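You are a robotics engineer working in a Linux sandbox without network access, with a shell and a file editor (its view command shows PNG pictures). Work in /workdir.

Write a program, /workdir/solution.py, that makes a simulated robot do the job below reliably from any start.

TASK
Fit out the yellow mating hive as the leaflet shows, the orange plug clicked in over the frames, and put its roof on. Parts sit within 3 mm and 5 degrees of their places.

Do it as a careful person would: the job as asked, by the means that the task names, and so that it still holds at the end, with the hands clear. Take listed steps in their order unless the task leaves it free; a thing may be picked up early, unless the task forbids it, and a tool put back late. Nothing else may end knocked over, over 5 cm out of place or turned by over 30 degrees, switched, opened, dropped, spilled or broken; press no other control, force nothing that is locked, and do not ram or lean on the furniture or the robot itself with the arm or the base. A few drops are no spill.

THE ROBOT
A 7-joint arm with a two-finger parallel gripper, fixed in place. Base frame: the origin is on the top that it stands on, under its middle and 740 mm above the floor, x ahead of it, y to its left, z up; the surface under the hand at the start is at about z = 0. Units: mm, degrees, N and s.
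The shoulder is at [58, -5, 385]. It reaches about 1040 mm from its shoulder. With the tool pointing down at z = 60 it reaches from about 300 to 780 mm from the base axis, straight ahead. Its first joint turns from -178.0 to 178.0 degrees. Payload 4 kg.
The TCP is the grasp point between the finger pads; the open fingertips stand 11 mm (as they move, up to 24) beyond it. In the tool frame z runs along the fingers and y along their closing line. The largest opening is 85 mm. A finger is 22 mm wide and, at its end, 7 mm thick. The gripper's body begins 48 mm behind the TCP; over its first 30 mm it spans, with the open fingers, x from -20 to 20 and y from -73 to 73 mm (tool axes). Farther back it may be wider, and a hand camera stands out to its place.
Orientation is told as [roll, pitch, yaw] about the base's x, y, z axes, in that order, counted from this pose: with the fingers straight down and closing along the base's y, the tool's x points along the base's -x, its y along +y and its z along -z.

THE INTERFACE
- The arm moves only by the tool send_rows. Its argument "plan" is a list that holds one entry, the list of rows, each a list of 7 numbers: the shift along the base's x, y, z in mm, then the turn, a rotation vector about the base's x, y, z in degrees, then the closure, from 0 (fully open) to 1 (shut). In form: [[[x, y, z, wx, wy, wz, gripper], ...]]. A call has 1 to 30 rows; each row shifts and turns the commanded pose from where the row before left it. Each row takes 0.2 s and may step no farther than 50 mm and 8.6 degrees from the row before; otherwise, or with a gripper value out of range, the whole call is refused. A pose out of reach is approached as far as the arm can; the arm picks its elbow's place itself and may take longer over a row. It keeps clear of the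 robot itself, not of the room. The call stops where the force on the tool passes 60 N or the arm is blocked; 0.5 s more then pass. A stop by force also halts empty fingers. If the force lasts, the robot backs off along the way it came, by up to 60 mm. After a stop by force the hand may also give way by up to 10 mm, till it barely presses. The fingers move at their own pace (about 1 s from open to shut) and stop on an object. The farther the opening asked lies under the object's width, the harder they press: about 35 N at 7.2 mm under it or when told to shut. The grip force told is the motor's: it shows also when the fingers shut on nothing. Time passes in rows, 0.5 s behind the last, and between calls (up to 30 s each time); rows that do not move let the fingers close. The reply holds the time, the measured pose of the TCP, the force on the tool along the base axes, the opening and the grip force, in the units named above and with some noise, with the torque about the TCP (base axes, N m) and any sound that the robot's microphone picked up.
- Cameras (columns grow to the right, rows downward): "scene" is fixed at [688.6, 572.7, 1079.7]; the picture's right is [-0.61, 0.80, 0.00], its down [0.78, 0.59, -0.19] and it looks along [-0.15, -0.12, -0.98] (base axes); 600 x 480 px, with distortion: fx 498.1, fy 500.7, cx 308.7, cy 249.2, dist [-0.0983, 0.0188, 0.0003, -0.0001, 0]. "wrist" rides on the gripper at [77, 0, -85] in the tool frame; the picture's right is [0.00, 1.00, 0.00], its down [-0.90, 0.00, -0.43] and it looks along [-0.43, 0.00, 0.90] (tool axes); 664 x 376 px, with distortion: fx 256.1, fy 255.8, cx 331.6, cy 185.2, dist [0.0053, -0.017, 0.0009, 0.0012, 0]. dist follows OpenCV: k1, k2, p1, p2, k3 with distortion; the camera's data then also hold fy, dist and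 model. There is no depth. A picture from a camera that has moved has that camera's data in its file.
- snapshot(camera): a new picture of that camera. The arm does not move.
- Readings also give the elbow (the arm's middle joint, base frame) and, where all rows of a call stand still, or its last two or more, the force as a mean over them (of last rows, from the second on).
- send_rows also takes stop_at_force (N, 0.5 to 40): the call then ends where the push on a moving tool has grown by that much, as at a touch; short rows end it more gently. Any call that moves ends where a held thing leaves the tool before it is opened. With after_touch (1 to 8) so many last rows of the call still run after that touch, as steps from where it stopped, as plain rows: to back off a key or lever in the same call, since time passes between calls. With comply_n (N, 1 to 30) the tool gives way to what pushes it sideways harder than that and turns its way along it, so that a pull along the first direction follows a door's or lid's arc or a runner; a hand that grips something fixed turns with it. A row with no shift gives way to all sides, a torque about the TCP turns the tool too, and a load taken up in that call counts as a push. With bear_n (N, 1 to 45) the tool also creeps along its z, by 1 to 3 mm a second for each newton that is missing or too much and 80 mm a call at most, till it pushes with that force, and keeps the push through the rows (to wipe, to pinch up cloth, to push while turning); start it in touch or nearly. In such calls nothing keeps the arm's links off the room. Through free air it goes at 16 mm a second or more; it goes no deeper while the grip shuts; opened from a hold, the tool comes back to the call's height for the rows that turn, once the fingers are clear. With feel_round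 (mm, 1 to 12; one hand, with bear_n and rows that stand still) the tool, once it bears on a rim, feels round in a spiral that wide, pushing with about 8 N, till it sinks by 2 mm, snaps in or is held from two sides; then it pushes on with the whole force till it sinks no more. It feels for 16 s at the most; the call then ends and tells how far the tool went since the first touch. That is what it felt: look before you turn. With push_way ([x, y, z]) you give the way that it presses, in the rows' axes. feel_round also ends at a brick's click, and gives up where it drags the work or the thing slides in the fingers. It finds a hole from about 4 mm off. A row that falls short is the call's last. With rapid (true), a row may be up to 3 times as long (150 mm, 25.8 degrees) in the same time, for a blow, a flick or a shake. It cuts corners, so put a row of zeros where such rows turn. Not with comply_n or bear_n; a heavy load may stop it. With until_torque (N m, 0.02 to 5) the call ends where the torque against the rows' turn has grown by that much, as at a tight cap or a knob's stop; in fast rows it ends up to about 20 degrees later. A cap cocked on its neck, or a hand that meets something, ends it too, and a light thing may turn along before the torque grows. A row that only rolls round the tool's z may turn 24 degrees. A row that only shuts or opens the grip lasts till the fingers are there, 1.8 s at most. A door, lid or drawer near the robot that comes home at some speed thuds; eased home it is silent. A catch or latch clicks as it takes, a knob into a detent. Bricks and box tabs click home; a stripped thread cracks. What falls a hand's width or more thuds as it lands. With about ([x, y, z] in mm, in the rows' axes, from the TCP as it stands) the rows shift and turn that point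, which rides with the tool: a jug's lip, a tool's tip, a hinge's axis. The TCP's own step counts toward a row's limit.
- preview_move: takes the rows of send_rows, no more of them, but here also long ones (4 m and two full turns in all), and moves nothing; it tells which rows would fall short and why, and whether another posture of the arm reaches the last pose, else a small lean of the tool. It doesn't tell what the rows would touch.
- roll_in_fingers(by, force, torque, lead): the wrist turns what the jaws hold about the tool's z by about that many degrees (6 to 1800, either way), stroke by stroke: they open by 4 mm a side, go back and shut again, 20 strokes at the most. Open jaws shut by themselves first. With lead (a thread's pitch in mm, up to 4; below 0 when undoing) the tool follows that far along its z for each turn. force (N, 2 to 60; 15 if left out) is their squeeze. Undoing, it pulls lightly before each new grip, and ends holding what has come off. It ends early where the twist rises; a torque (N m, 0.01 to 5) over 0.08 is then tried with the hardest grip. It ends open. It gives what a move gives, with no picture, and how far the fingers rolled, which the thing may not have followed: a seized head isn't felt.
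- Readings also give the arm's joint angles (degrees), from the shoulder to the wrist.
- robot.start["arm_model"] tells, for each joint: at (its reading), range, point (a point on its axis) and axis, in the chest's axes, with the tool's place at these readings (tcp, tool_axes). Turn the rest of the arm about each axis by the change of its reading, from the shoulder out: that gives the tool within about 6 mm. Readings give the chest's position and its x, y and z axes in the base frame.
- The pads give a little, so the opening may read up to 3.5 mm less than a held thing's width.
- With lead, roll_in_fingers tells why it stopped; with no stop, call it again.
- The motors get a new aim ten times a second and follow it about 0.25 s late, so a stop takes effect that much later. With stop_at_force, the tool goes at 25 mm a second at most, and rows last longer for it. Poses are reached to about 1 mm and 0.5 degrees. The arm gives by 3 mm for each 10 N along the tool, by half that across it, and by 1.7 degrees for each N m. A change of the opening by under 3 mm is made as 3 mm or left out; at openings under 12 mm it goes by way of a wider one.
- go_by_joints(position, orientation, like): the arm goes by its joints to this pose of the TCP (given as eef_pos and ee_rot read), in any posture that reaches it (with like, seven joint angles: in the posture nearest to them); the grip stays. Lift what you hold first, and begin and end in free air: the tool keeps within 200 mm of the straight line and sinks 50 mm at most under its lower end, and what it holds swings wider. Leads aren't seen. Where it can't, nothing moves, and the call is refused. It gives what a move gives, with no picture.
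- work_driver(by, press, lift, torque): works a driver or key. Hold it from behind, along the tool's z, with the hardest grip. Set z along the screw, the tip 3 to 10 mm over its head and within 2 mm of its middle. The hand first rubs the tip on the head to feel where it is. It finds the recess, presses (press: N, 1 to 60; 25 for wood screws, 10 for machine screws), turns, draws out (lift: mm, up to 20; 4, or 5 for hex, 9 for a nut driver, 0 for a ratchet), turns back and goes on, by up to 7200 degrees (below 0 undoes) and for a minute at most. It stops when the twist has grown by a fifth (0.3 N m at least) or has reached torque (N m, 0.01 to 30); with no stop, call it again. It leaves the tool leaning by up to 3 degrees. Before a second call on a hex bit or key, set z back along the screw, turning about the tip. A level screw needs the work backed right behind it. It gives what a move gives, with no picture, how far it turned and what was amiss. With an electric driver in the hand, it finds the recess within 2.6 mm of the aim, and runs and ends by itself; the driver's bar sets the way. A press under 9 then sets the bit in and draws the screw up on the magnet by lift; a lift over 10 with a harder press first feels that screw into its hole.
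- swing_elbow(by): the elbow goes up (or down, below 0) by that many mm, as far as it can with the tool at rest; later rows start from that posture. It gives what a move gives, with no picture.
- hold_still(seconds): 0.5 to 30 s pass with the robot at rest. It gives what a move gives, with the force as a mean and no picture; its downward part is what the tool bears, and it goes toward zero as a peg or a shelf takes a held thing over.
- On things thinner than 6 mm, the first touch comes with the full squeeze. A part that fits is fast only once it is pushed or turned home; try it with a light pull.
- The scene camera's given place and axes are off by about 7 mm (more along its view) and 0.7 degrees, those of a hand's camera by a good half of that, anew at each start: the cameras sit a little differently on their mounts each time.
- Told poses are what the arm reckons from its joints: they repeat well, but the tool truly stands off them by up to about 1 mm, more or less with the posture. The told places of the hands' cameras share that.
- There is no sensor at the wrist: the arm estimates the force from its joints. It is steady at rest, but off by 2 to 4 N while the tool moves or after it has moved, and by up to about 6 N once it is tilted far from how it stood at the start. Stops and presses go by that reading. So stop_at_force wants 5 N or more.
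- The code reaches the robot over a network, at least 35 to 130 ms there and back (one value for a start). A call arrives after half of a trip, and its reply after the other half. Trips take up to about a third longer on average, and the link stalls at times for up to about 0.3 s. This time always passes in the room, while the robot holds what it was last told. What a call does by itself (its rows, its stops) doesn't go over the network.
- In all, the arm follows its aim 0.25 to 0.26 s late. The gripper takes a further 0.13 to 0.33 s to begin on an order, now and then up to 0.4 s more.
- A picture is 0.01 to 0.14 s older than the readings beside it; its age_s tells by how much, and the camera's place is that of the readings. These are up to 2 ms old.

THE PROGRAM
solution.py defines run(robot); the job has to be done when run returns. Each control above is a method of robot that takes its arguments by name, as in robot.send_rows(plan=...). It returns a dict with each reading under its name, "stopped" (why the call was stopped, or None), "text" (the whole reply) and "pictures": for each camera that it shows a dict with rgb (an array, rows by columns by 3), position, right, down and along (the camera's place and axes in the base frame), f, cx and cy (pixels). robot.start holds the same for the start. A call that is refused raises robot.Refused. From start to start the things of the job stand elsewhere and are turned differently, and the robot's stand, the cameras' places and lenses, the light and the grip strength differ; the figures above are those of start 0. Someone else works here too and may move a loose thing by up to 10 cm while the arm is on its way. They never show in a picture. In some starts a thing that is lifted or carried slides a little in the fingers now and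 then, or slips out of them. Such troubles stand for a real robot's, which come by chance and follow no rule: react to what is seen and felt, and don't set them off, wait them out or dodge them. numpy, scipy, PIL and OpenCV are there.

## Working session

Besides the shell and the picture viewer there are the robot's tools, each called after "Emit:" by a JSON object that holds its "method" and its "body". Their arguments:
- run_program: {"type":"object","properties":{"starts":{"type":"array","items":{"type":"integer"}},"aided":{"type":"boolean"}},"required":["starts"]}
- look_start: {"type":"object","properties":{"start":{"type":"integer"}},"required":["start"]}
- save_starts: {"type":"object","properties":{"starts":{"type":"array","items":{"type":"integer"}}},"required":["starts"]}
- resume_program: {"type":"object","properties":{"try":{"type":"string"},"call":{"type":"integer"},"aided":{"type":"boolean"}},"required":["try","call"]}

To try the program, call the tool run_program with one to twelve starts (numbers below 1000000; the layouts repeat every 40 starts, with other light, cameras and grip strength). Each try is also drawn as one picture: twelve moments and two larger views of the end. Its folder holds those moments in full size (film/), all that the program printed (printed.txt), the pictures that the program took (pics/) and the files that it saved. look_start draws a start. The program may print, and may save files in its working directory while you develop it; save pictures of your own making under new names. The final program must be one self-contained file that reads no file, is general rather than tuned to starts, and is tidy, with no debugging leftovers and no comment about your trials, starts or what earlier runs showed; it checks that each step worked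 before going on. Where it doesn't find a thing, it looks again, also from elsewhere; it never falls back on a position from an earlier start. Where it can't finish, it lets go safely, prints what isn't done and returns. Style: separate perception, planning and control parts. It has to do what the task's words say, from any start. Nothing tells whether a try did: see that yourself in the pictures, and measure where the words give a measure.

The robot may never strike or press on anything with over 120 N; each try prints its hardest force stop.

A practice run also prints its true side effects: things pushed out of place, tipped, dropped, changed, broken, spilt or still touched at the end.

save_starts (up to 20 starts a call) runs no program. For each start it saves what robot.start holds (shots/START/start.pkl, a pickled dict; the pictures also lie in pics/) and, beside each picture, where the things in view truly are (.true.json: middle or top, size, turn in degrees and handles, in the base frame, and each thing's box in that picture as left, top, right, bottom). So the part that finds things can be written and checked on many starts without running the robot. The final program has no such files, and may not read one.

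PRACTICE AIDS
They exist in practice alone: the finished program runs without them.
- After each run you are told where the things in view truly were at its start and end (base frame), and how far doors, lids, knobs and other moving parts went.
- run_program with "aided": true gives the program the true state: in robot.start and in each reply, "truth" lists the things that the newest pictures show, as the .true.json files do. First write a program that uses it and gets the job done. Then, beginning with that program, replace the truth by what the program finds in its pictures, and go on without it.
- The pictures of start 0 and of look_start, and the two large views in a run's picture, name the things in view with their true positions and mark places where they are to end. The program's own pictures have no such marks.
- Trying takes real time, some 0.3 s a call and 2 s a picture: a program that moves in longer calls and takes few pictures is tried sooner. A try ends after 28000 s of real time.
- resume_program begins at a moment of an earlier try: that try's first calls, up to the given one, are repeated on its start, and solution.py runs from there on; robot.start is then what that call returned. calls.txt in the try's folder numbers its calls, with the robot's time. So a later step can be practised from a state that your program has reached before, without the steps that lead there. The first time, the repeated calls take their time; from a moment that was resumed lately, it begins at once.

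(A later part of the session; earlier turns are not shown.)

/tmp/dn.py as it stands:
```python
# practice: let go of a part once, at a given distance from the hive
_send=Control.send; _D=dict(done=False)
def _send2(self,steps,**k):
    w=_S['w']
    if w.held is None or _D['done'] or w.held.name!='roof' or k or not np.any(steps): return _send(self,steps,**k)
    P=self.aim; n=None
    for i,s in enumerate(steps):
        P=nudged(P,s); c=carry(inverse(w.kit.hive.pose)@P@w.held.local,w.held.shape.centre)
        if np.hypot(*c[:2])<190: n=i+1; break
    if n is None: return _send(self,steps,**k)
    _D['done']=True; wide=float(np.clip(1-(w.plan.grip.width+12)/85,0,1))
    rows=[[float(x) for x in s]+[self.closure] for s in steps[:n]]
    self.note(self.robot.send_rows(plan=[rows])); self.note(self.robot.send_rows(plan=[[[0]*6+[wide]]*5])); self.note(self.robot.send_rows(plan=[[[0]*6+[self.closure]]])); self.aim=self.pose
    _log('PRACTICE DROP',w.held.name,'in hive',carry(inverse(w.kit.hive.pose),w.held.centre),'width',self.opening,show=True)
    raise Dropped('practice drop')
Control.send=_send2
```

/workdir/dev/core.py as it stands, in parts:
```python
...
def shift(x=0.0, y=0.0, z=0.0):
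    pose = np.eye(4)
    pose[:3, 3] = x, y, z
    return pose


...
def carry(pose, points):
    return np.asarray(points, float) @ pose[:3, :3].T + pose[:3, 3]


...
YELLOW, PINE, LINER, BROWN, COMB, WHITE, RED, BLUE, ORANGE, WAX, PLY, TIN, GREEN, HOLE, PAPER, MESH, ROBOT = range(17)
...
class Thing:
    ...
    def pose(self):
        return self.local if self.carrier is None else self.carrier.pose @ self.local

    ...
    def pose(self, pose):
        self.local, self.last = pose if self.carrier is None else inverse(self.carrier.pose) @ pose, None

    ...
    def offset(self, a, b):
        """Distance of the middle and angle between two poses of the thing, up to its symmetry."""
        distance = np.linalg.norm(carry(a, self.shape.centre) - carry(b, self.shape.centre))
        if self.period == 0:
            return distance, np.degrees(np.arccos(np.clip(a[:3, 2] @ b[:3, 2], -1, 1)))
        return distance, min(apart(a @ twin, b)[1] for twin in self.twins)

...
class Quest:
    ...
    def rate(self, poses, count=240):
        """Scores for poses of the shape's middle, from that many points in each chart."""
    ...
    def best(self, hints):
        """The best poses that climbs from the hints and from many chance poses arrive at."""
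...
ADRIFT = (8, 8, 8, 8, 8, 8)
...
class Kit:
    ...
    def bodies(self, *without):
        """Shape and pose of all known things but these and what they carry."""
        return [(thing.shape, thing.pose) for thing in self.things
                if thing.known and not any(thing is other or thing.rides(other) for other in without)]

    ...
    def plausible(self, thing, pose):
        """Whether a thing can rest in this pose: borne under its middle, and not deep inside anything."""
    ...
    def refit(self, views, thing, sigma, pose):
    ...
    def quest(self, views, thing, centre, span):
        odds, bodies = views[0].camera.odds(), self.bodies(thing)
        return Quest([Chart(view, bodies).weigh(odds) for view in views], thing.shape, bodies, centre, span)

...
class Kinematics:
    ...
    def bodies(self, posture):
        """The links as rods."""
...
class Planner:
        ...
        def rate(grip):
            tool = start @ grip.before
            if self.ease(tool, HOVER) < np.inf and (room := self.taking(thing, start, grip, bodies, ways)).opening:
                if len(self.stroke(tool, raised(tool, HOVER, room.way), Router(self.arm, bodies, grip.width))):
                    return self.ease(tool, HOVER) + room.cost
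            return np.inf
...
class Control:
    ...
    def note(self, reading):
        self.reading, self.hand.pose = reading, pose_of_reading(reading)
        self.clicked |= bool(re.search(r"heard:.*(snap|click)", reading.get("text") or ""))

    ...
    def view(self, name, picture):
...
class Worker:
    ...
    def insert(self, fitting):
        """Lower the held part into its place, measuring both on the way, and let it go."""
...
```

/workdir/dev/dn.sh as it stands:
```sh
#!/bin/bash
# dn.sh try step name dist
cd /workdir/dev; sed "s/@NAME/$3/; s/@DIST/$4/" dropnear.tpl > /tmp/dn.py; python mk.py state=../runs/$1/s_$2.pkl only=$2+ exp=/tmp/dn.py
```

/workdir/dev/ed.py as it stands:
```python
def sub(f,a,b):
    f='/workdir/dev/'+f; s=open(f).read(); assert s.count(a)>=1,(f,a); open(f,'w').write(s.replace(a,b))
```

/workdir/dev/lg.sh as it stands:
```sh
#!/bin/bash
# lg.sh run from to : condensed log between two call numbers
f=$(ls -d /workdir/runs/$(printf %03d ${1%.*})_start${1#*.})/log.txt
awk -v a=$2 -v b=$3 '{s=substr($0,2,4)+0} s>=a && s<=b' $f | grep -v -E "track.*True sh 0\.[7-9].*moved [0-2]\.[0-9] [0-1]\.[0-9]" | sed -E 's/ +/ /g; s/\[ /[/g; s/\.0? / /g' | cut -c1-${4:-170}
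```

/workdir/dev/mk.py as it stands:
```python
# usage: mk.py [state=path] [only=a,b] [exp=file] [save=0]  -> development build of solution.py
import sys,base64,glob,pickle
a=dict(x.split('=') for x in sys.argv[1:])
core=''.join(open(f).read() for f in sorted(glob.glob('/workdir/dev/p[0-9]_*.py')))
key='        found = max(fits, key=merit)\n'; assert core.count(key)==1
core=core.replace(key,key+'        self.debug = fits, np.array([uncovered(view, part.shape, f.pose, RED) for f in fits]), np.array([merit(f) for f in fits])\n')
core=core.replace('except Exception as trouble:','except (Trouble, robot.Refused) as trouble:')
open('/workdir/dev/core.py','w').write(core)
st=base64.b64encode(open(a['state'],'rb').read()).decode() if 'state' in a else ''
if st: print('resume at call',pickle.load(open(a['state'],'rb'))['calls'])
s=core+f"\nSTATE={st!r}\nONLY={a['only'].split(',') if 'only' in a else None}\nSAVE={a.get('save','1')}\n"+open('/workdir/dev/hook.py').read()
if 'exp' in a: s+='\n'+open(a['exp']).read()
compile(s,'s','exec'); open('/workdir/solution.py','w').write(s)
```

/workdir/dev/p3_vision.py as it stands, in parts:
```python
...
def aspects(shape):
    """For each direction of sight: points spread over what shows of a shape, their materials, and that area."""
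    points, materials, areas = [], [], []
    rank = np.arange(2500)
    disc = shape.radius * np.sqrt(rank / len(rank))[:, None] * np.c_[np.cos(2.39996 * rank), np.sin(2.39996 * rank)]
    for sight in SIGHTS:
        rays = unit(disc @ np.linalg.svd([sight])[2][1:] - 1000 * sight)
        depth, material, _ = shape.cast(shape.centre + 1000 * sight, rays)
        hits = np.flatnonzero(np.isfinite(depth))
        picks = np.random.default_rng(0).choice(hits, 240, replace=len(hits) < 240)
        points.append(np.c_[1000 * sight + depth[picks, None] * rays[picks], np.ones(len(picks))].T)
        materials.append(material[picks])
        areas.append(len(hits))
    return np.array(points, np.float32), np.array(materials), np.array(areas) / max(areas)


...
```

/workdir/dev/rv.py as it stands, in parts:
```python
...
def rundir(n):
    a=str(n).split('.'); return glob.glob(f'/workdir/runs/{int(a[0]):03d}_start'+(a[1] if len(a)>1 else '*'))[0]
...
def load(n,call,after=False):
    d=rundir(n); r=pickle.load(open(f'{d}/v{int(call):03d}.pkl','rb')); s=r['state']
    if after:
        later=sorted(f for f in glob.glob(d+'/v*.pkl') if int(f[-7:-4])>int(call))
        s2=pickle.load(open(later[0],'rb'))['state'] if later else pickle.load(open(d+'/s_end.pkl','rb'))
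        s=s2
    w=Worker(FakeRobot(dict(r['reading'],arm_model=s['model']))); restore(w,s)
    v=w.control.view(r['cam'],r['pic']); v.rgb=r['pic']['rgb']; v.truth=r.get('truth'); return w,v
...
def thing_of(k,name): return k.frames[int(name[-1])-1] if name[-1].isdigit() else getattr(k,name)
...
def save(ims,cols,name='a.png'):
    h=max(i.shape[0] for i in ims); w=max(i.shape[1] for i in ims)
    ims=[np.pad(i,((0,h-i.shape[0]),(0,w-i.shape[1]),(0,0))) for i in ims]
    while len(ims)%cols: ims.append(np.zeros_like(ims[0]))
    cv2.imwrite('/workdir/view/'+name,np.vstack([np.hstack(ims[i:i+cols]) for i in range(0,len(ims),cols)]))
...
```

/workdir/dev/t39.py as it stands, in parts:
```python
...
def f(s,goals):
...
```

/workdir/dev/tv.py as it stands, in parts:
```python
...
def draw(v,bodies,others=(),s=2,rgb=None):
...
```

```bash
cd /workdir/dev; export OMP_NUM_THREADS=1; cat > rf1.py <<'EOF'
from rv import *
def multi(n,calls):
    w,_=load(n,calls[-1]); views=[]
    for c in calls:
        r=pickle.load(open(f'{rundir(n)}/v{c:03d}.pkl','rb')); w.control.note(r['reading']); v=w.control.view(r['cam'],r['pic']); v.rgb=r['pic']['rgb']; v.truth=r.get('truth'); views.append(v)
    return w,views
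if __name__=='__main__':
    n=sys.argv[1]; calls=list(map(int,sys.argv[3:])); w,views=multi(n,calls); k=w.kit; t=thing_of(k,sys.argv[2])
    centre=carry(t.hints[-1],t.shape.centre)[:2]; print('site',centre,[x['centre'] for v in views for x in v.truth if t.name.split()[-1] in x['name']][:1])
    q=k.quest(views,t,centre,260); P=q.best(t.hints); tried=[]
    for p in P:
        if len(tried)<8 and not any(np.less(t.offset(p,o),(12,15)).all() for o in tried):
            tried.append(p); f=k.refit(views,t,ADRIFT,p)
            print(carry(p,t.shape.centre),p[2,:3],'rate %.2f'%q.rate(p[None]@shift(*t.shape.centre))[0],'->',carry(f.pose,t.shape.centre),'sh %.2f n %d'%(f.share,f.count),'rate %.2f'%q.rate(f.pose[None]@shift(*t.shape.centre))[0],k.plausible(t,f.pose))
    ims=[draw(v,[(t.shape,tried[0])],k.bodies(),s=1) for v in views]
    for ch in q.charts[:3]:
        im=np.dstack([np.clip(127+127*ch.clues[m].reshape(ch.size[::-1]),0,255).astype(np.uint8) for m in (TIN,GREEN,BROWN)]); ims.append(cv2.resize(im,None,fx=2,fy=2))
    save(ims,3 if len(ims)>6 else 2)
EOF
python rf1.py 47.200 roof 551 554 556 559 561
```

```text
site [720.23 490.19] [[730.0, 485.0, 92.0]]
[711.9  447.34 167.5 ] [-0.95 -0.25  0.18] rate 0.07 -> [710.82 449.33 166.25] sh 0.08 n 1506 rate 0.06 False
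[697.2  422.19 181.61] [-0.94 -0.32  0.06] rate 0.05 -> [694.44 421.14 180.82] sh 0.09 n 852 rate 0.03 False
[697.28 432.97 161.48] [-0.95  0.28 -0.14] rate 0.04 -> [698.72 439.9  161.93] sh 0.23 n 1277 rate 0.04 False
[704.19 429.36 163.81] [0.94 0.21 0.26] rate 0.02 -> [704.29 428.13 164.95] sh 0.08 n 2142 rate -0.07 False
[703.45 443.87 171.51] [ 0.96 -0.28 -0.03] rate 0.01 -> [702.64 443.96 169.87] sh 0.07 n 1819 rate 0.00 False
[730.77 484.11 283.2 ] [-0.    0.03  1.  ] rate 0.00 -> [730.22 484.4  282.41] sh 0.02 n 228 rate -0.00 False
[635.85 418.54 248.54] [ 0.43 -0.81  0.39] rate -0.00 -> [636.38 418.45 248.75] sh 0.03 n 1115 rate -0.00 False
[705.35 433.27 173.15] [-0.96 -0.3   0.  ] rate -0.00 -> [704.09 431.69 172.26] sh 0.06 n 1146 rate -0.03 False
```

View /workdir/view/a.png

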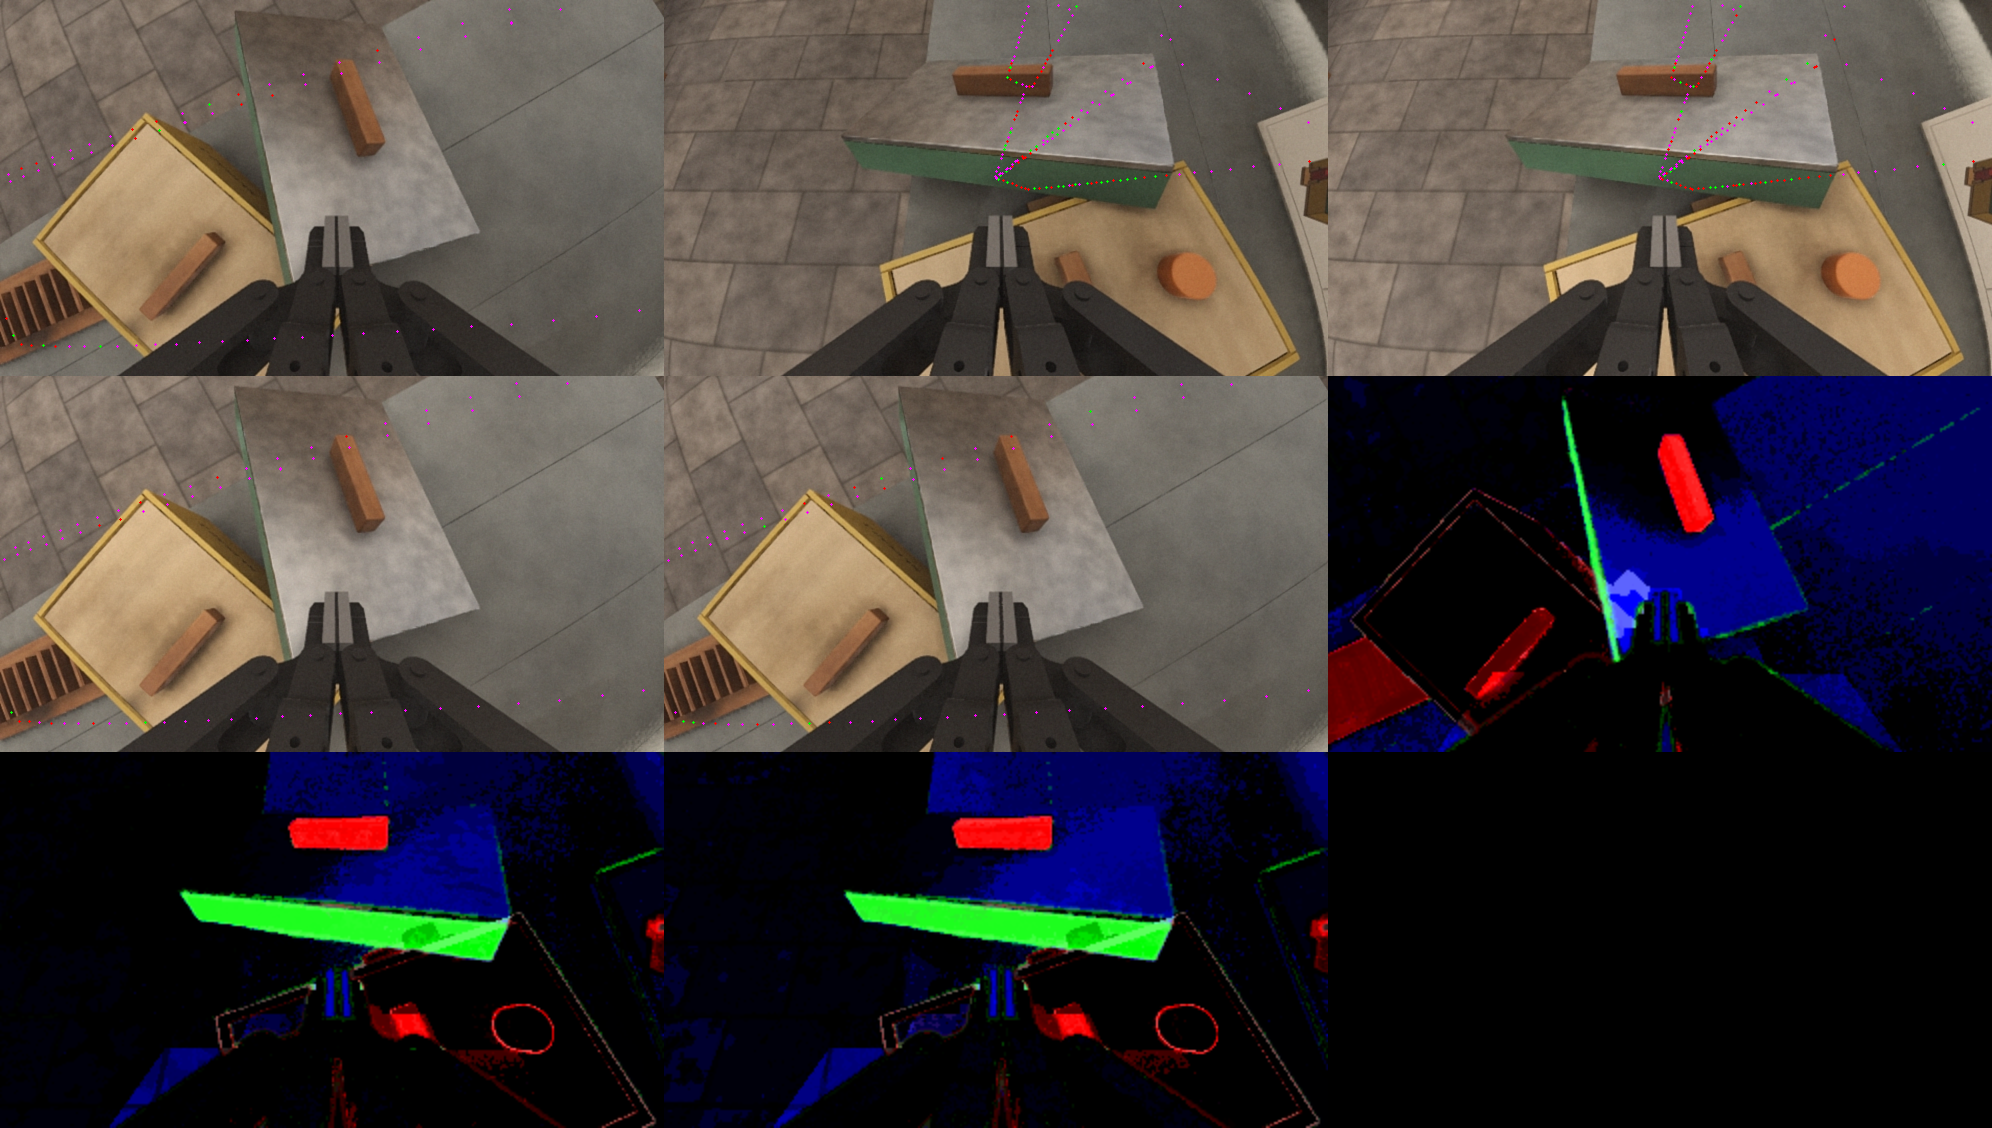

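```bash
cd /workdir/dev; export OMP_NUM_THREADS=1; cat > /tmp/e.py <<'EOF'
import sys; sys.path.insert(0,'/workdir/dev')
from ed import sub
f='p3_vision.py'
sub(f,'''    """For each direction of sight: points spread over what shows of a shape, their materials, and that area."""
''','''    """For each direction of sight: points spread over what shows of a shape, their materials, and that area.

    Tin mirrors what is round it, so that its colour counts for little.
    """
''')
sub(f,'''        hits = np.flatnonzero(np.isfinite(depth))
        picks = np.random.default_rng(0).choice(hits, 240, replace=len(hits) < 240)
''','''        hits = np.flatnonzero(np.isfinite(depth) & ((material != TIN) | (rank % 19 == 0)))
        picks = np.random.default_rng(0).choice(hits, 240, replace=len(hits) < 240)
''')
EOF
python /tmp/e.py; python mk.py; python rf1.py 47.200 roof 551 554 556 559 561; python rf1.py 47.200 roof 551 554 556;  python rf1.py 47.200 roof 564 567 570 574 577
```

```text
site [720.23 490.19] [[730.0, 485.0, 92.0]]
[730.38 486.08  83.96] [ 0.2  -0.39  0.9 ] rate 0.29 -> [730.53 485.33  91.6 ] sh 0.73 n 3140 rate 0.40 True
[706.89 434.89 165.09] [-0.96 -0.29 -0.  ] rate 0.19 -> [705.83 434.44 165.02] sh 0.13 n 1251 rate 0.18 False
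[702.97 446.19 164.82] [-0.8   0.03  0.6 ] rate 0.14 -> [703.39 444.62 165.18] sh 0.13 n 2392 rate 0.07 False
[760.59 427.07  84.38] [ 0.33 -0.01  0.94] rate 0.11 -> [760.68 426.6   83.13] sh 0.24 n 2426 rate 0.14 False
[738.18 479.37  98.15] [ 0.34 -0.19  0.92] rate 0.11 -> [738.   480.66  92.17] sh 0.14 n 2129 rate 0.03 False
[744.78 474.46  78.19] [-0.03 -0.14  0.99] rate 0.10 -> [743.47 472.18  80.12] sh 0.17 n 2617 rate 0.09 False
[669.6  468.12 155.02] [ 0.97 -0.14  0.18] rate 0.10 -> [669.72 467.39 154.81] sh 0.19 n 2040 rate 0.09 False
[748.47 473.86  81.71] [0.14 0.14 0.98] rate 0.10 -> [746.7  472.56  83.69] sh 0.12 n 2162 rate 0.09 False
site [720.23 490.19] [[730.0, 485.0, 92.0]]
[729.93 481.45  87.37] [ 0.21 -0.36  0.91] rate 0.51 -> [730.6  485.41  91.67] sh 0.77 n 1916 rate 0.55 True
[722.09 451.5  106.21] [ 0.41 -0.26  0.87] rate 0.39 -> [720.21 442.26 103.9 ] sh 0.51 n 1947 rate 0.26 False
[671.93 458.24 154.07] [ 0.98 -0.06  0.2 ] rate 0.28 -> [672.48 459.81 154.34] sh 0.19 n 1366 rate 0.22 False
[723.7  461.   103.68] [-0.03 -0.29  0.96] rate 0.27 -> [726.64 471.1   99.37] sh 0.33 n 1890 rate 0.30 False
[742.71 479.56  77.52] [-0.09 -0.26  0.96] rate 0.26 -> [741.59 479.52  78.66] sh 0.30 n 1647 rate 0.22 False
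[652.55 464.67 161.73] [-0.91  0.29  0.29] rate 0.26 -> [652.12 465.29 161.66] sh 0.19 n 1327 rate 0.23 False
[726.23 473.73 117.23] [-0.3   0.    0.96] rate 0.26 -> [727.72 472.55 112.58] sh 0.15 n 1924 rate 0.24 False
[767.67 447.4   96.08] [0.27 0.13 0.96] rate 0.26 -> [767.89 446.36  96.93] sh 0.19 n 1457 rate 0.26 False
site [720.23 490.19] [[730.0, 485.0, 92.0]]
[863.79 245.87 184.49] [-0.26 -0.08 -0.96] rate 0.06 -> [867.37 248.27 177.23] sh 0.43 n 291 rate 0.05 False
[854.95 267.53 182.8 ] [-0.27 -0.21 -0.94] rate 0.05 -> [855.36 270.06 183.36] sh 0.43 n 269 rate 0.05 False
[855.65 290.13 184.36] [ 0.31 -0.   -0.95] rate 0.05 -> [858.06 291.12 185.14] sh 0.37 n 139 rate 0.05 False
[871.93 282.45 204.38] [ 0.25 -0.07  0.96] rate 0.05 -> [873.77 282.31 205.57] sh 0.37 n 169 rate 0.05 False
[883.8  243.61 169.84] [-0.25 -0.19 -0.95] rate 0.05 -> [881.44 245.78 173.34] sh 0.42 n 279 rate 0.06 False
[877.65 280.03 179.09] [-0.3  -0.04 -0.95] rate 0.05 -> [872.09 282.38 180.34] sh 0.29 n 226 rate 0.05 False
[864.04 235.69 186.25] [ 0.03 -0.3  -0.95] rate 0.05 -> [866.39 235.2  180.06] sh 0.41 n 244 rate 0.05 False
[855.35 265.47 185.73] [ 0.07  0.34 -0.94] rate 0.05 -> [857.55 264.22 183.01] sh 0.53 n 230 rate 0.04 False
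```

```bash
cd /workdir/dev; ./dn.sh 041_start200 roof roof 190
```

```text
resume at call 523
```

Emit:
{"method": "resume_program", "body": {"try": "041_start200", "call": 523, "aided": true}}

```text
start 200: the program ran to its end; ended at 983 s after 128 calls; force stops 0; side effects: none; picture: runs/048_start200/film.png
truly, at the start (base frame, mm): yellow mating hive middle [563.0, 440.0, 57.0], turned 110.0 degrees; little comb frame middle [376.0, 490.0, 51.0], turned 175.0 degrees; little comb frame middle [336.0, 494.0, 51.0], turned 175.0 degrees; little comb frame middle [296.0, 497.0, 51.0], turned 175.0 degrees; little comb frame middle [256.0, 501.0, 51.0], turned 175.0 degrees; white queen excluder middle [218.0, 504.0, 55.0], turned 175.0 degrees; red entrance gate middle [299.0, 309.0, 3.0], turned 169.0 degrees; blue bee feeder middle [443.0, 224.0, 45.0], turned -127.0 degrees; plywood crown board middle [818.0, 265.0, 12.0], turned 0.0 degrees; tin hive roof middle [893.0, 468.0, 31.0], turned -1.0 degrees; orange cell plug middle [372.0, 339.0, 14.0], turned -80.0 degrees; hive leaflet middle [555.0, 47.0, 133.0], turned -180.0 degrees
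truly, at the end (base frame, mm): yellow mating hive middle [561.0, 440.0, 57.0], turned 110.0 degrees; red entrance gate middle [645.0, 415.0, 52.0], turned 110.0 degrees; tin hive roof middle [548.0, 434.0, 133.0], turned 110.0 degrees; slotted frame holder middle [280.0, 499.0, 15.0], turned 175.0 degrees; hive leaflet middle [555.0, 47.0, 133.0], turned -180.0 degrees; wooden plug rest middle [280.0, 244.0, 12.0], turned -180.0 degrees
[542  787s] TROUBLE it slipped out of the fingers
[545  790s]  > hunt roof
[572  834s] PRACTICE DROP roof in hive [ -59.4 -167.5  262. ] width 0.0
[572  834s] TROUBLE practice drop
[575  835s]  > hunt roof
[651  983s] END cpu 30 shots 22
```

```bash
cd /workdir/dev; ./dn.sh 041_start200 roof roof 140
```

```text
resume at call 523
```

Emit:
{"method": "resume_program", "body": {"try": "041_start200", "call": 523, "aided": true}}

```text
start 200: the program ran to its end; ended at 1206 s after 129 calls; force stops 0; side effects: none; picture: runs/049_start200/film.png
truly, at the start (base frame, mm): yellow mating hive middle [563.0, 440.0, 57.0], turned 110.0 degrees; little comb frame middle [376.0, 490.0, 51.0], turned 175.0 degrees; little comb frame middle [336.0, 494.0, 51.0], turned 175.0 degrees; little comb frame middle [296.0, 497.0, 51.0], turned 175.0 degrees; little comb frame middle [256.0, 501.0, 51.0], turned 175.0 degrees; white queen excluder middle [218.0, 504.0, 55.0], turned 175.0 degrees; red entrance gate middle [299.0, 309.0, 3.0], turned 169.0 degrees; blue bee feeder middle [443.0, 224.0, 45.0], turned -127.0 degrees; plywood crown board middle [818.0, 265.0, 12.0], turned 0.0 degrees; tin hive roof middle [893.0, 468.0, 31.0], turned -1.0 degrees; orange cell plug middle [372.0, 339.0, 14.0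], turned -80.0 degrees; hive leaflet middle [555.0, 47.0, 133.0], turned -180.0 degrees
truly, at the end (base frame, mm): yellow mating hive middle [562.0, 439.0, 57.0], turned 110.0 degrees; plywood crown board middle [549.0, 434.0, 120.0], turned 110.0 degrees; tin hive roof middle [670.0, 559.0, 80.0], turned 111.0 degrees; orange cell plug middle [572.0, 369.0, 113.0], turned -160.0 degrees; slotted frame holder middle [280.0, 499.0, 15.0], turned 175.0 degrees; wooden plug rest middle [280.0, 244.0, 12.0], turned -180.0 degrees
[545  799s] PRACTICE DROP roof in hive [ 42.9 -92.7 262.3] width 0.0
[545  799s] TROUBLE practice drop
[548  801s]  > hunt roof
[558  817s]  > free roof
[560  840s] TROUBLE there is no free way
[563  842s]  > free roof
[565  857s] TROUBLE there is no free way
[568  859s]  > free roof
[570  874s] TROUBLE there is no free way
[573  876s]  > free roof
[574  892s] TROUBLE there is no free way
[577  893s]  > free roof
[578  908s] TROUBLE there is no free way
[581  910s]  > free roof
[582  924s] TROUBLE there is no free way
[585  926s]  > free roof
[586  940s] TROUBLE there is no free way
[589  942s]  > free roof
[590  956s] TROUBLE there is no free way
[593  958s]  > free roof
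[594  973s] TROUBLE there is no free way
[597  975s]  > free roof
[598  990s] TROUBLE there is no free way
[601  992s]  > free roof
[602 1006s] TROUBLE there is no free way
[605 1008s]  > free roof
[606 1023s] TROUBLE there is no free way
[609 1024s]  > free roof
[610 1039s] TROUBLE there is no free way
[613 1040s]  > free roof
[614 1055s] TROUBLE there is no free way
[617 1057s]  > free roof
[618 1072s] TROUBLE there is no free way
[621 1073s]  > free roof
[622 1088s] TROUBLE there is no free way
[625 1090s]  > free roof
[626 1106s] TROUBLE there is no free way
[629 1108s]  > free roof
[630 1123s] TROUBLE there is no free way
[633 1124s]  > free roof
[634 1140s] TROUBLE there is no free way
[637 1141s]  > free roof
[638 1156s] TROUBLE there is no free way
[641 1158s]  > free roof
[642 1172s] TROUBLE there is no free way
[645 1174s]  > free roof
[646 1189s] TROUBLE there is no free way
[649 1191s]  > free roof
[650 1205s] TROUBLE there is no free way
Stopped: there is no free way. Not done: roof.
[652 1206s] END cpu 333 shots 28
```

```bash
cd /workdir/dev; ./lg.sh 49.200 545 575 190 | grep -v "None sh 0.00" | head -30
```

```text
[545 799s] PRACTICE DROP roof in hive [42.9 -92.7 262.3] width 0.0
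[545 799s] TROUBLE practice drop
[545 799s] > doubt roof
[548 801s] > hunt roof
[548 801s] > examine 
[555 810s] track hive W True sh 0.63 n 316 moved 3.2 1.5 TRUE[2.7 1 -0.1] 
[555 810s] track leaflet W None sh 0.70 n 14 moved 0 0 
[558 817s] track hive W True sh 0.88 n 231 moved 4 1.5 TRUE[-0.9 -0.5 -0.6] 
[558 817s] track leaflet W True sh 0.85 n 33 moved 3.8 1 
[558 817s] seek roof sh 0.64 n 1394 at [669.5 558.3 79.4] up [-0.0, -0.69, 0.72] TRUE[0.5 0.7 0.6] (5.1s)
[558 817s] plan roof None 
[558 817s] stage roof None 
[558 817s] plan roof None 
[558 817s] stage roof None 
[558 817s] plan roof None 
[558 817s] stage roof None 
[558 817s] plan roof None 
[558 817s] stage roof None 
[558 817s] > free roof
[558 817s] clear_away roof None (3.7s)
[558 817s] rake (array([520.8, 657.4, 35 ]), array([559.8, 634.9, 35 ])) (7.4s)
[559 837s] set_opening width 0 F [0.5, 0.1, -3.1] 
[560 840s] TROUBLE there is no free way
[563 842s] plan roof None 
[563 842s] stage roof None 
[563 842s] plan roof None 
[563 842s] stage roof None 
[563 842s] plan roof None 
[563 842s] stage roof None 
[563 842s] plan roof None 
```

View /workdir/runs/049_start200/film.png

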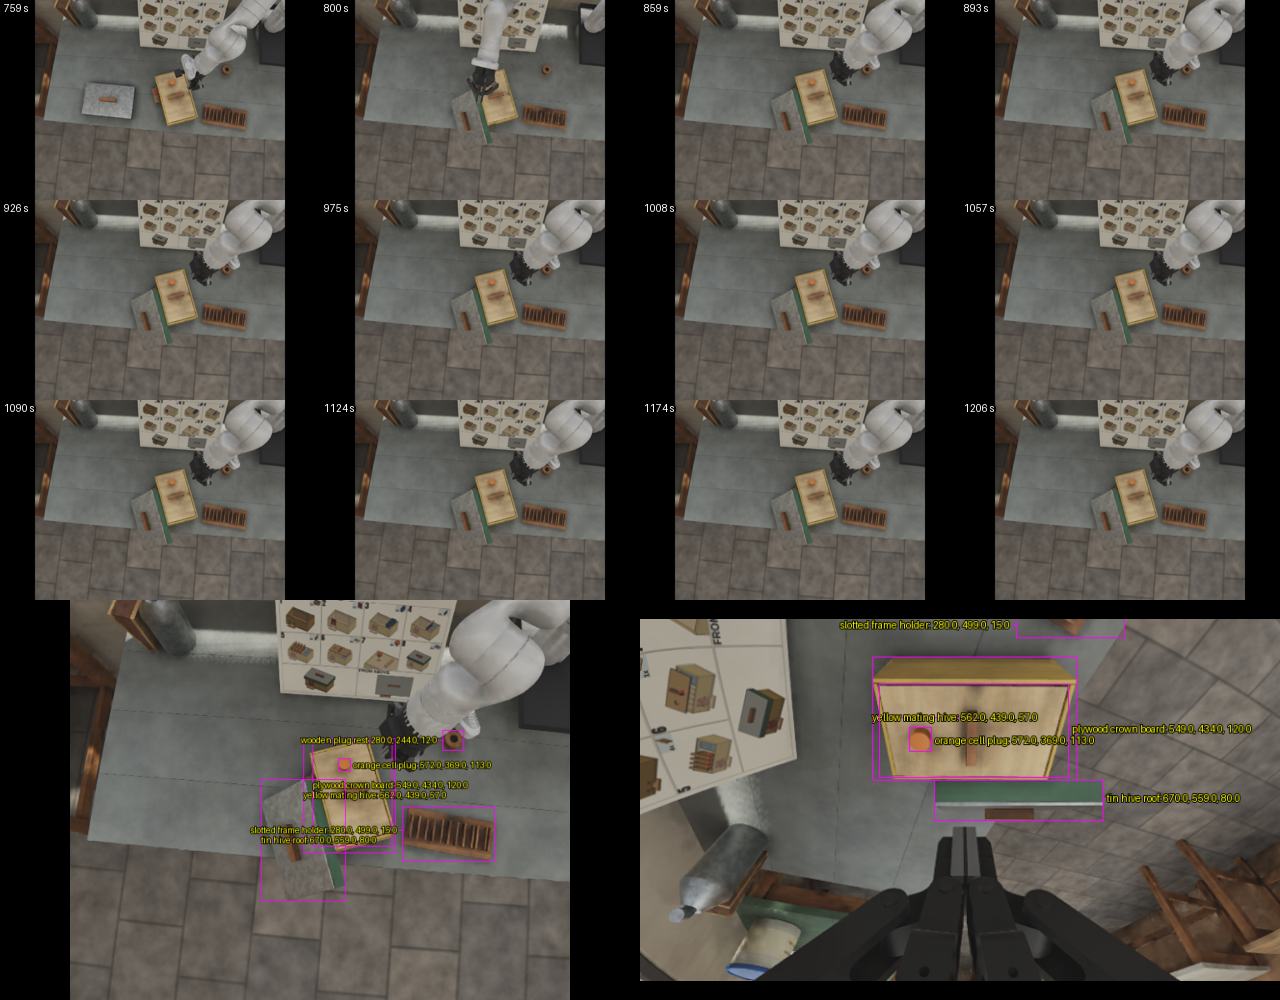

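```bash
cd /workdir/dev; sed -n 92,318p p5_planning.py
```

```text
        """A cost for paths of postures that come near limits or swing the elbow far aside."""
        return (np.maximum(25 - self.margin(paths), 0) ** 2 / 150 + (paths[..., 2] / 60) ** 2).max(-1)

    def links(self, postures):
        """Points along the middle of the arm, from the upper arm to the hand."""
        tool, points, _ = self.forward(postures)
        knots = [(points[:, 1] + points[:, 3]) / 2, points[:, 3], points[:, 5], tool[:, :3, 3] - 190 * tool[:, :3, 2]]
        return np.vstack([a + (b - a) * part for a, b in zip(knots, knots[1:]) for part in np.linspace(0, 1, 7)])

    def bodies(self, posture):
        """The links as rods."""
        tool, points, _ = (a[0] for a in self.forward(np.array([posture])))
        knots, result = [points[1], points[3], points[5], tool[:3, 3] - 150 * tool[:3, 2]], []
        for a, b in zip(knots, knots[1:]):
            way = unit(b - a)
            pose = shift(*a) @ turn(*unit(np.cross(UP, way)) * np.degrees(np.arccos(way[2])))
            result.append((Shape(rods=[(0, 0, 52, -45, np.linalg.norm(b - a) + 20, ROBOT)]), pose))
        return result


def hand_clearance(tool, opening, bodies, enough=8.0):
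    """The clearance of the hand; the palm, which is known less well, needs 4 mm more than the fingers."""
    fingers = clearance(carry(tool, finger_shape(round(opening)).skin(4)), bodies, enough)
    if fingers < 0:
        return fingers
    return min(fingers, clearance(carry(tool, palm_shape(round(opening)).skin(12)), bodies, enough + 4) - 4)


# The middle of a load passes `bow` off the straight line, and has done its turning after this share of the way.
Course = collections.namedtuple("Course", "bow turned")
MILESTONES = np.linspace(0, 1, 17)


def parabola(start, end, bow):
    return start + np.outer(MILESTONES, end - start) + np.outer(4 * MILESTONES * (1 - MILESTONES), bow)


class Router:
    """Finds ways for the hand, and for what it holds, among the things."""

    def __init__(self, kinematics, bodies, opening, load=None):
        self.arm, self.bodies = kinematics, bodies
        parts = [finger_shape(round(opening)).skin(12), palm_shape(round(opening)).skin(25)]
        self.points = np.vstack(parts + ([] if load is None else [carry(load[1], load[0].skin(15))]))
        self.middle = None if load is None else carry(load[1], load[0].centre)

    def free(self, poses, enough=25.0):
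        return min(clearance(carry(pose, self.points), self.bodies, enough) for pose in poses)

    def arm_room(self, path):
        """The clearance of the arm's links in these postures, beyond what they need."""
        return clearance(self.arm.links(path), [body for body in self.bodies if body[0] is not STAND], 70.0) - 62

    def aloft(self, pose, level):
        """The pose raised till hand and load are above a level, and drawn back within easy reach."""
        lift = max(level - carry(pose, self.points)[:, 2].min(), 0)
        wrist = self.arm.wrist(raised(pose, lift))
        radius = np.hypot(*wrist[:2])
        limit = np.sqrt(max(min(self.arm.reach, np.linalg.norm(self.arm.wrist(pose)) + 25) ** 2 - wrist[2] ** 2, 9e4))
        return shift(*(wrist[:2] * (min(radius, limit) / radius - 1)), lift) @ pose

    @staticmethod
    def turning(a, b, extra_turn):
        """The turn from one pose to another, as an angle about the vertical and a lean that comes before it."""
        z, w = Rotation.from_matrix(b[:3, :3] @ a[:3, :3].T).as_quat()[2:]
        spin = (np.degrees(2 * np.arctan2(z, w)) + 180) % 360 - 180
        spin -= 360 * np.sign(spin) * extra_turn
        return spin, rotvec(turn(z=-spin) @ b @ inverse(a))

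    def sweep(self, a, b, spin, lean):
        """Poses from a to b with the wrist circling the shoulder."""
        start, end = (np.array([np.hypot(*self.arm.wrist(pose)[:2]), heading(self.arm.wrist(pose)), pose[2, 3]])
                      for pose in (a, b))
        way = end - start
        angle = np.hypot(spin, np.linalg.norm(lean))
        count = int(max((np.hypot(way[0], way[2]) + 10 * abs(way[1]) + 3 * np.linalg.norm(lean)) / 42, angle / 7.5)) + 1
        poses = [a]
        for part in np.arange(1, count + 1) / count:
            radius, bearing, height = start + way * part
            pose = turn(z=spin * part) @ turn(*lean * part) @ a
            pose[:3, 3] = self.arm.shoulder + carry(turn(z=bearing), (radius, 0, 0)) + self.arm.hand * pose[:3, 2]
            pose[2, 3] = height
            poses.append(pose)
        return through(poses, 47.0)

    def glide(self, a, b, spin, lean, course):
        """Poses from a to b with the load on a course."""
        points = parabola(carry(a, self.middle), carry(b, self.middle), course.bow)
        poses = [turn(z=spin * part) @ turn(*lean * part) @ a for part in np.minimum(MILESTONES / course.turned, 1)]
        return through([shift(*point - carry(pose, self.middle)) @ pose for point, pose in zip(points, poses)], 47.0)

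    def ways(self, start, end, course):
        """Free ways between two poses, the shortest first; each is a list of legs."""
        ends = [self.free([start]), self.free([end])]
        for level, extra_turn in itertools.product((0, 137, 175, 230, 310), (0, 1)):
            a, b = self.aloft(start, level), self.aloft(end, level)
            turning = self.turning(a, b, extra_turn)
            across = self.sweep(a, b, *turning) if course is None else self.glide(a, b, *turning, course)
            legs = [line(start, a), across, line(b, end)]
            if self.free(across) > (20 if apart(a, b)[0] > 100 else min(20, min(ends) - 2)) \
                    and all(self.free(leg) > min(15, room - 2) for leg, room in zip(legs[::2], ends)):
                yield legs

    def route(self, postures, start, end, onward=(), course=None):
        """The best (strain, legs, first posture) by which one of the postures gets to `end` and on from there."""
        options = []
        for legs in itertools.islice(self.ways(start, end, course), 6 if course is None else 3):
            poses = sum(legs, []) + through([end, *onward])
            paths, sound = self.arm.follow(postures, poses)
            for path in sorted(paths[sound], key=self.arm.strain)[:3]:
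                if self.arm_room(path) > min(self.arm_room(path[:1]) - 3, 0):
                    options.append((self.arm.strain(path) + len(poses) / 40, legs, path[0]))
                    break
            if options and options[-1][0] < 2.5:
                break
        return min(options, key=lambda option: option[0], default=None)

    def hub(self, pose):
        """A pose high over the bench, near the given one, at which the arm may change its posture."""
        pose = self.aloft(pose, 340)
        wrist = self.arm.wrist(pose)
        radius = np.hypot(*wrist[:2])
        return shift(*(wrist[:2] * (np.clip(radius, 400, 520) / radius - 1))) @ pose

    def plain(self, first, last):
        """Whether turning all joints evenly from one posture to another keeps the tool near its line, and free."""
        path = np.linspace(first, last, 20)
        poses = self.arm.forward(path)[0]
        points = poses[:, :3, 3]
        stray = cdist(points, np.linspace(points[0], points[-1], 20)).min(1).max()
        sinking = points[[0, -1], 2].min() - points[:, 2].min()
        return stray < 180 and sinking < 40 and self.arm.margin(last) > 0 \
            and self.arm_room(path) > min(self.arm_room(path[:1]) - 3, 0) \
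            and self.free(poses) > min(self.free(poses[:1]) - 3, 20)

    def stations(self, first, last):
        """Postures after `first`, up to `last`, with plain turns of the joints between them; or None."""
        for count, in_line in ((2, False), (3, True), (5, True), (4, False), (6, False)):
            postures = list(np.linspace(first, last, count))
            if in_line:
                poses = self.arm.forward(np.array(postures))[0]
                poses[:, :3, 3] = np.linspace(poses[0, :3, 3], poses[-1, :3, 3], count)
                postures = [self.arm.approach(posture[None], pose, 6)[0][0] for posture, pose in zip(postures, poses)]
            if all(map(self.plain, postures, postures[1:])):
                return postures[1:]
        return None

    def swings(self, posture, hubs, end, onward):
        """Changes of posture after which the arm gets to `end`, as (stations, route from the last of them)."""
        for hub in hubs:
            postures = [other for other in self.arm.postures(hub) if self.arm_room(other[None]) > 5]
            while postures and (route := self.route(np.array(postures), hub, end, onward)):
                stations = self.stations(posture, route[2])
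                if stations:
                    yield stations, route
                postures = [other for other in postures if np.abs(other - route[2]).max() > 20]


class Grip:
    """A way to hold a thing: the tool's pose in the thing's frame, before and after the fingers close."""

    PAD = np.stack(np.meshgrid(np.arange(-10, 11, 2.0), [0.0], -np.arange(1, 36, 2.0)), -1).reshape(-1, 3)

    def __init__(self, shape, tip, width, twist):
        self.width, self.twist, self.tool = width, twist, tip @ shift(z=-fingertip(width))
        touching = np.ones(len(self.PAD), bool)
        for side in (-1, 1):
            inner, outer = (carry(tip, self.PAD + (0, side * (width / 2 + offset), 0)) for offset in (-0.5, 1.0))
            touching &= (shape.distance(inner) < 0) & (shape.distance(outer) > 0)
        self.pinch = carry(tip, self.PAD[touching].mean(0) if touching.any() else np.zeros(3))
        self.cost, self.hold = np.inf, -self.PAD[touching, 2].min(initial=0)
        if touching.sum() > 3:  # small pads and a shallow hold are poor
            self.cost = 7 / np.sqrt(touching.sum()) + max(14 - self.hold, 0) / 7 + abs(twist) / 8
        self.before = turned_about(self.tool, self.pinch, z=twist)
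        self.lever = shape.centre - self.pinch

    def poorness(self, *poses):
        """A cost for small pads and for the torque of the thing's weight about the closing line in these poses."""
        return self.cost + max(abs(np.cross(self.lever, pose[2, :3]) @ self.tool[:3, 1]) for pose in poses) / 15

    def suits(self, rest):
        """Whether the hand comes from above, and clears the table, while the thing rests on it in this pose."""
        tool = rest @ self.tool
        return tool[2, 2] < -0.3 and hand_clearance(tool, self.width + 5, []) >= 0.8


@functools.lru_cache(None)
def grips_at(shape, handle, levels):
    """All grips on a handle in which the hand touches the shape with its pads alone.

    Each of the `levels` is the row of a resting pose that gives heights over the table; it adds the depth of
    grip at which the fingertips just clear the table then.
    """
    grips, aside = [], shift(z=1000)
    frame = shift(*handle.point) @ {"x": turn(z=90), "y": turn(), "z": turn(x=90)}[handle.closing] @ TOOL_DOWN
    fingers = finger_shape(round(handle.width + 5)).skin(40) - (0, 0, fingertip(handle.width))
    for slide, tilt, side in itertools.product(handle.slides, handle.tilts, (0, 180)):
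        line_up = frame @ shift(x=slide) @ turn(y=tilt) @ turn(z=side)
        deepest = [(1.6 - (fingers @ row[:3]).min() - row[3]) / row[2] for row in levels @ line_up if row[2] < -0.3]
        for bite in {12, 8, 5, 2, -1, -4} | {round(bite, 1) for bite in deepest if -7 < bite < 8}:
            tip = line_up @ shift(z=bite)
            grip = Grip(shape, tip, handle.width, 0)
            if grip.cost < np.inf and hand_clearance(aside @ grip.tool, grip.width + 4, [(shape, aside)], 2.0) > 1.2:
                grips += [Grip(shape, tip, handle.width, twist) if twist else grip for twist in handle.twists]
    return grips


def grips_of(thing, handles, hold=0):
    """The grips on these handles in which the thing reaches at least `hold` mm up the pads."""
    levels = tuple(tuple(rest[2]) for rest in thing.attitudes)
    return [grip for handle in handles for grip in grips_at(thing.shape, handle, levels) if grip.hold >= hold]


class Choice:
    """Grips for one end of a move; `rate` gives a grip's cost there, which is endless if it cannot be used."""

    def __init__(self, grips, pose, rate):
        self.grips, self.rate = sorted(grips, key=lambda grip: grip.poorness(pose)), functools.lru_cache(None)(rate)

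    def spread(self, rest):
        """For each turn of the hand the best usable grip that suits a rest, as {grip: cost}."""
        found = {}
        for grip in self.grips:
            kind = tuple(np.round(grip.before[:3, :3], 2).flat)
            if kind not in found and grip.suits(rest) and self.rate(grip) < np.inf:
                found[kind] = grip
        return {grip: grip.cost + self.rate(grip) for grip in found.values()}
```

```bash
cd /workdir/dev; cat rec.py | cut -c1-220; cat recsum.py | cut -c1-220; cat recall.sh; cat trace.py | cut -c1-220; ls tr2 | head -8; ls tr2 | wc -l; ls traces | wc -l
```

```text
# planner-level recovery of fallen parts: rec.py half [names]  or rec.py lay.n ...
from trace import *
import collections
D=os.environ.get('DIR','traces')
Worker.locate=lambda s,t:None
def bring(s,f,p):
    t=f.thing; s.log.append(('seat' if p.place.local is not None else 'lay%d'%np.argmax(t.attitudes[:,2,:3]@p.place.pose[2,:3]))+f'({p.grip.width},{p.cost:.0f})')
    t.carrier,t.seat,t.sure=None,None,True; t.pose=p.place.pose if p.place.local is None else f.base.pose@f.seat
def lose(t):
    from phys import drop
    Q,_=drop(t.shape,raised(t.pose,1),CUR[0].bodies(t)); L=t.levelled(Q); t.pose=Q if L is None else L
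CUR=[None]; Thing.lose=lose
def shunt(s,f,q):
    p=s.planner.shunt(f,s.kit.hive.pose@s.home,q); s.log.append('shunt')
    if p is None: raise Hopeless('no shunt')
    home=s.kit.hive.pose@s.home; s.kit.hive.pose=p.place.pose; s.home=inverse(p.place.pose)@home
def rake(s,t,stroke):
    from phys import drop
    c=t.centre; Q,_=drop(t.shape,shift(*(stroke[1]-stroke[0])[:3,3]+2*UP)@t.pose,s.kit.bodies(t)) if stroke.bearing else drop(t.shape,t.pose,s.kit.bodies(t),push=stroke[:2])
    L=t.levelled(Q); t.pose=Q if L is None else L; s.log.append(('rake' if stroke.bearing else 'push')+f'({np.linalg.norm(t.centre-c):.0f}/{apart(*stroke[:2])[0]:.0f})')
Worker.bring,Worker.shunt,Worker.rake=bring,shunt,rake
W={}
def carrying(self, thing, grip, pick, way, place, bodies):
    router = Router(self.arm, bodies, grip.width); put, hover = place.pose @ grip.tool, raised(pick, HOVER, way)
    return (0.5,[put]) if len(self.stroke(pick, hover, router)) and len(self.stroke(put, raised(put, place.entry), router)) else (np.inf,[])
Planner.carrying=carrying
def setup(c):
    if c['lay'] not in W: W[c['lay']]=make(c['lay'])[0]
    w=W[c['lay']]; k=w.kit; unsnap(k,c['state']); w.home=c['home']; t=k.things[c['i']]; L=t.levelled(c['pose']); t.carrier=t.seat=None; t.pose=c['pose'] if L is None else L; t.sure=t.astray=True; w.log=[]; CUR[0]=k
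    return w,t,next(f for f in w.fittings if f.thing is t)
def solve(c):
    w,t,f=setup(c); t0=time.time(); res='LOOP'
    try:
        for _ in range(9):
            if w.seated(f): res='ok'; break
            w.advance(f)
    except Hopeless as e: res='FAIL'
    h=carry(inverse(w.kit.hive.pose),carry(c['pose'],t.shape.centre))
    print(f"{c['lay']}.{c['n']} {c['name']} {c['kind']} {res} {' '.join(w.log)} | h{h.round().astype(int).tolist()} up{c['pose'][2,:3].round(1).tolist()} r{np.hypot(*c['pose'][:2,3]):.0f} {time.time()-t0:.0f}s",flush=Tru
def cases(lays=range(40)): return [dict(c,n=n) for i in lays if os.path.exists(f'{D}/c{i}.pkl') for n,c in enumerate(pickle.load(open(f'{D}/c{i}.pkl','rb')))]
def case(s): return cases([int(s.split('.')[0])])[int(s.split('.')[1])]
if __name__=='__main__':
    if '.' in sys.argv[1]: C=[case(s) for s in sys.argv[1:]]
    else: C=[c for c in cases() if c['kind']!='OFF' and (len(sys.argv)<3 or c['name'].split()[0] in sys.argv[2:])][int(sys.argv[1])::int(os.environ.get('STEP',2))]
    for c in C: solve(c)
import sys,collections,glob
L=[l.strip() for f in (sys.argv[1:] or ['/tmp/r0.txt','/tmp/r1.txt']) for l in open(f) if ' | ' in l]
T=collections.defaultdict(lambda:[0,0,0,0])
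for l in L:
    a=l.split(' | ')[0].split(); name=a[1]; kind=next(x for x in a if x in('table','hive','deep','rack','lean')); t=T[name,kind]; t[0]+=1; t[1]+='ok' not in a; t[2]+=len(a)-a.index(kind)-2; t[3]+=any(x[:4] in('rake','pus
for n in dict.fromkeys(k[0] for k in T): print(n,'  '.join(f'{k[1]} {t[1]}/{t[0]} (mv {t[2]/t[0]:.1f} rk {t[3]})' for k,t in sorted(T.items()) if k[0]==n))
print('fails',sum(t[1] for t in T.values()),'of',len(L))
#!/bin/bash
export OMP_NUM_THREADS=1; python rec.py 0 $@ > /tmp/r0.txt 2>&1 & python rec.py 1 $@ > /tmp/r1.txt 2>&1; wait; cat /tmp/r0.txt /tmp/r1.txt | sort -n > /tmp/rec.txt
# record the carries of the dry run: trace.py layouts...   (DIR=traces)
from dry import *
import os
def snap(k): 
    allt=k.things+[k.hand]; return dict(things=[(t.local,None if t.carrier is None else allt.index(t.carrier),t.seat,t.sure) for t in k.things],bench=k.bench)
def unsnap(k,s):
    allt=k.things+[k.hand]; k.bench=s['bench']
    for t,(l,c,seat,sure) in zip(k.things,s['things']): t.local,t.carrier,t.seat,t.sure,t.last,t.astray,t.hints=l,None if c is None else allt[c],seat,sure,None,False,[]
if __name__=='__main__':
    C=[]; _lift=Worker.lift; _rows=Fake.send_rows
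    def lift(s,t,p):
        C.append(dict(i=s.kit.things.index(t),state=snap(s.kit),plan=p,q=s.control.posture,poses=[],home=s.home)); _lift(s,t,p)
    def rows(s,plan,**k):
        T=s.T
        if s.W.held is not None:
            for r in plan[0]: T=nudged(T,np.array(r[:6])); C[-1]['poses'].append(T@s.W.held.local)
        return _rows(s,plan,**k)
    Worker.lift,Fake.send_rows=lift,rows
    for i in map(int,sys.argv[1:]):
        C.clear(); go(*make(i,int(os.environ.get('SEED',0))),i); pickle.dump(C,open(f"{os.environ.get('DIR','traces')}/{i}.pkl",'wb'))
0.pkl
1.pkl
10.pkl
11.pkl
12.pkl
13.pkl
14.pkl
15.pkl
80
80
```

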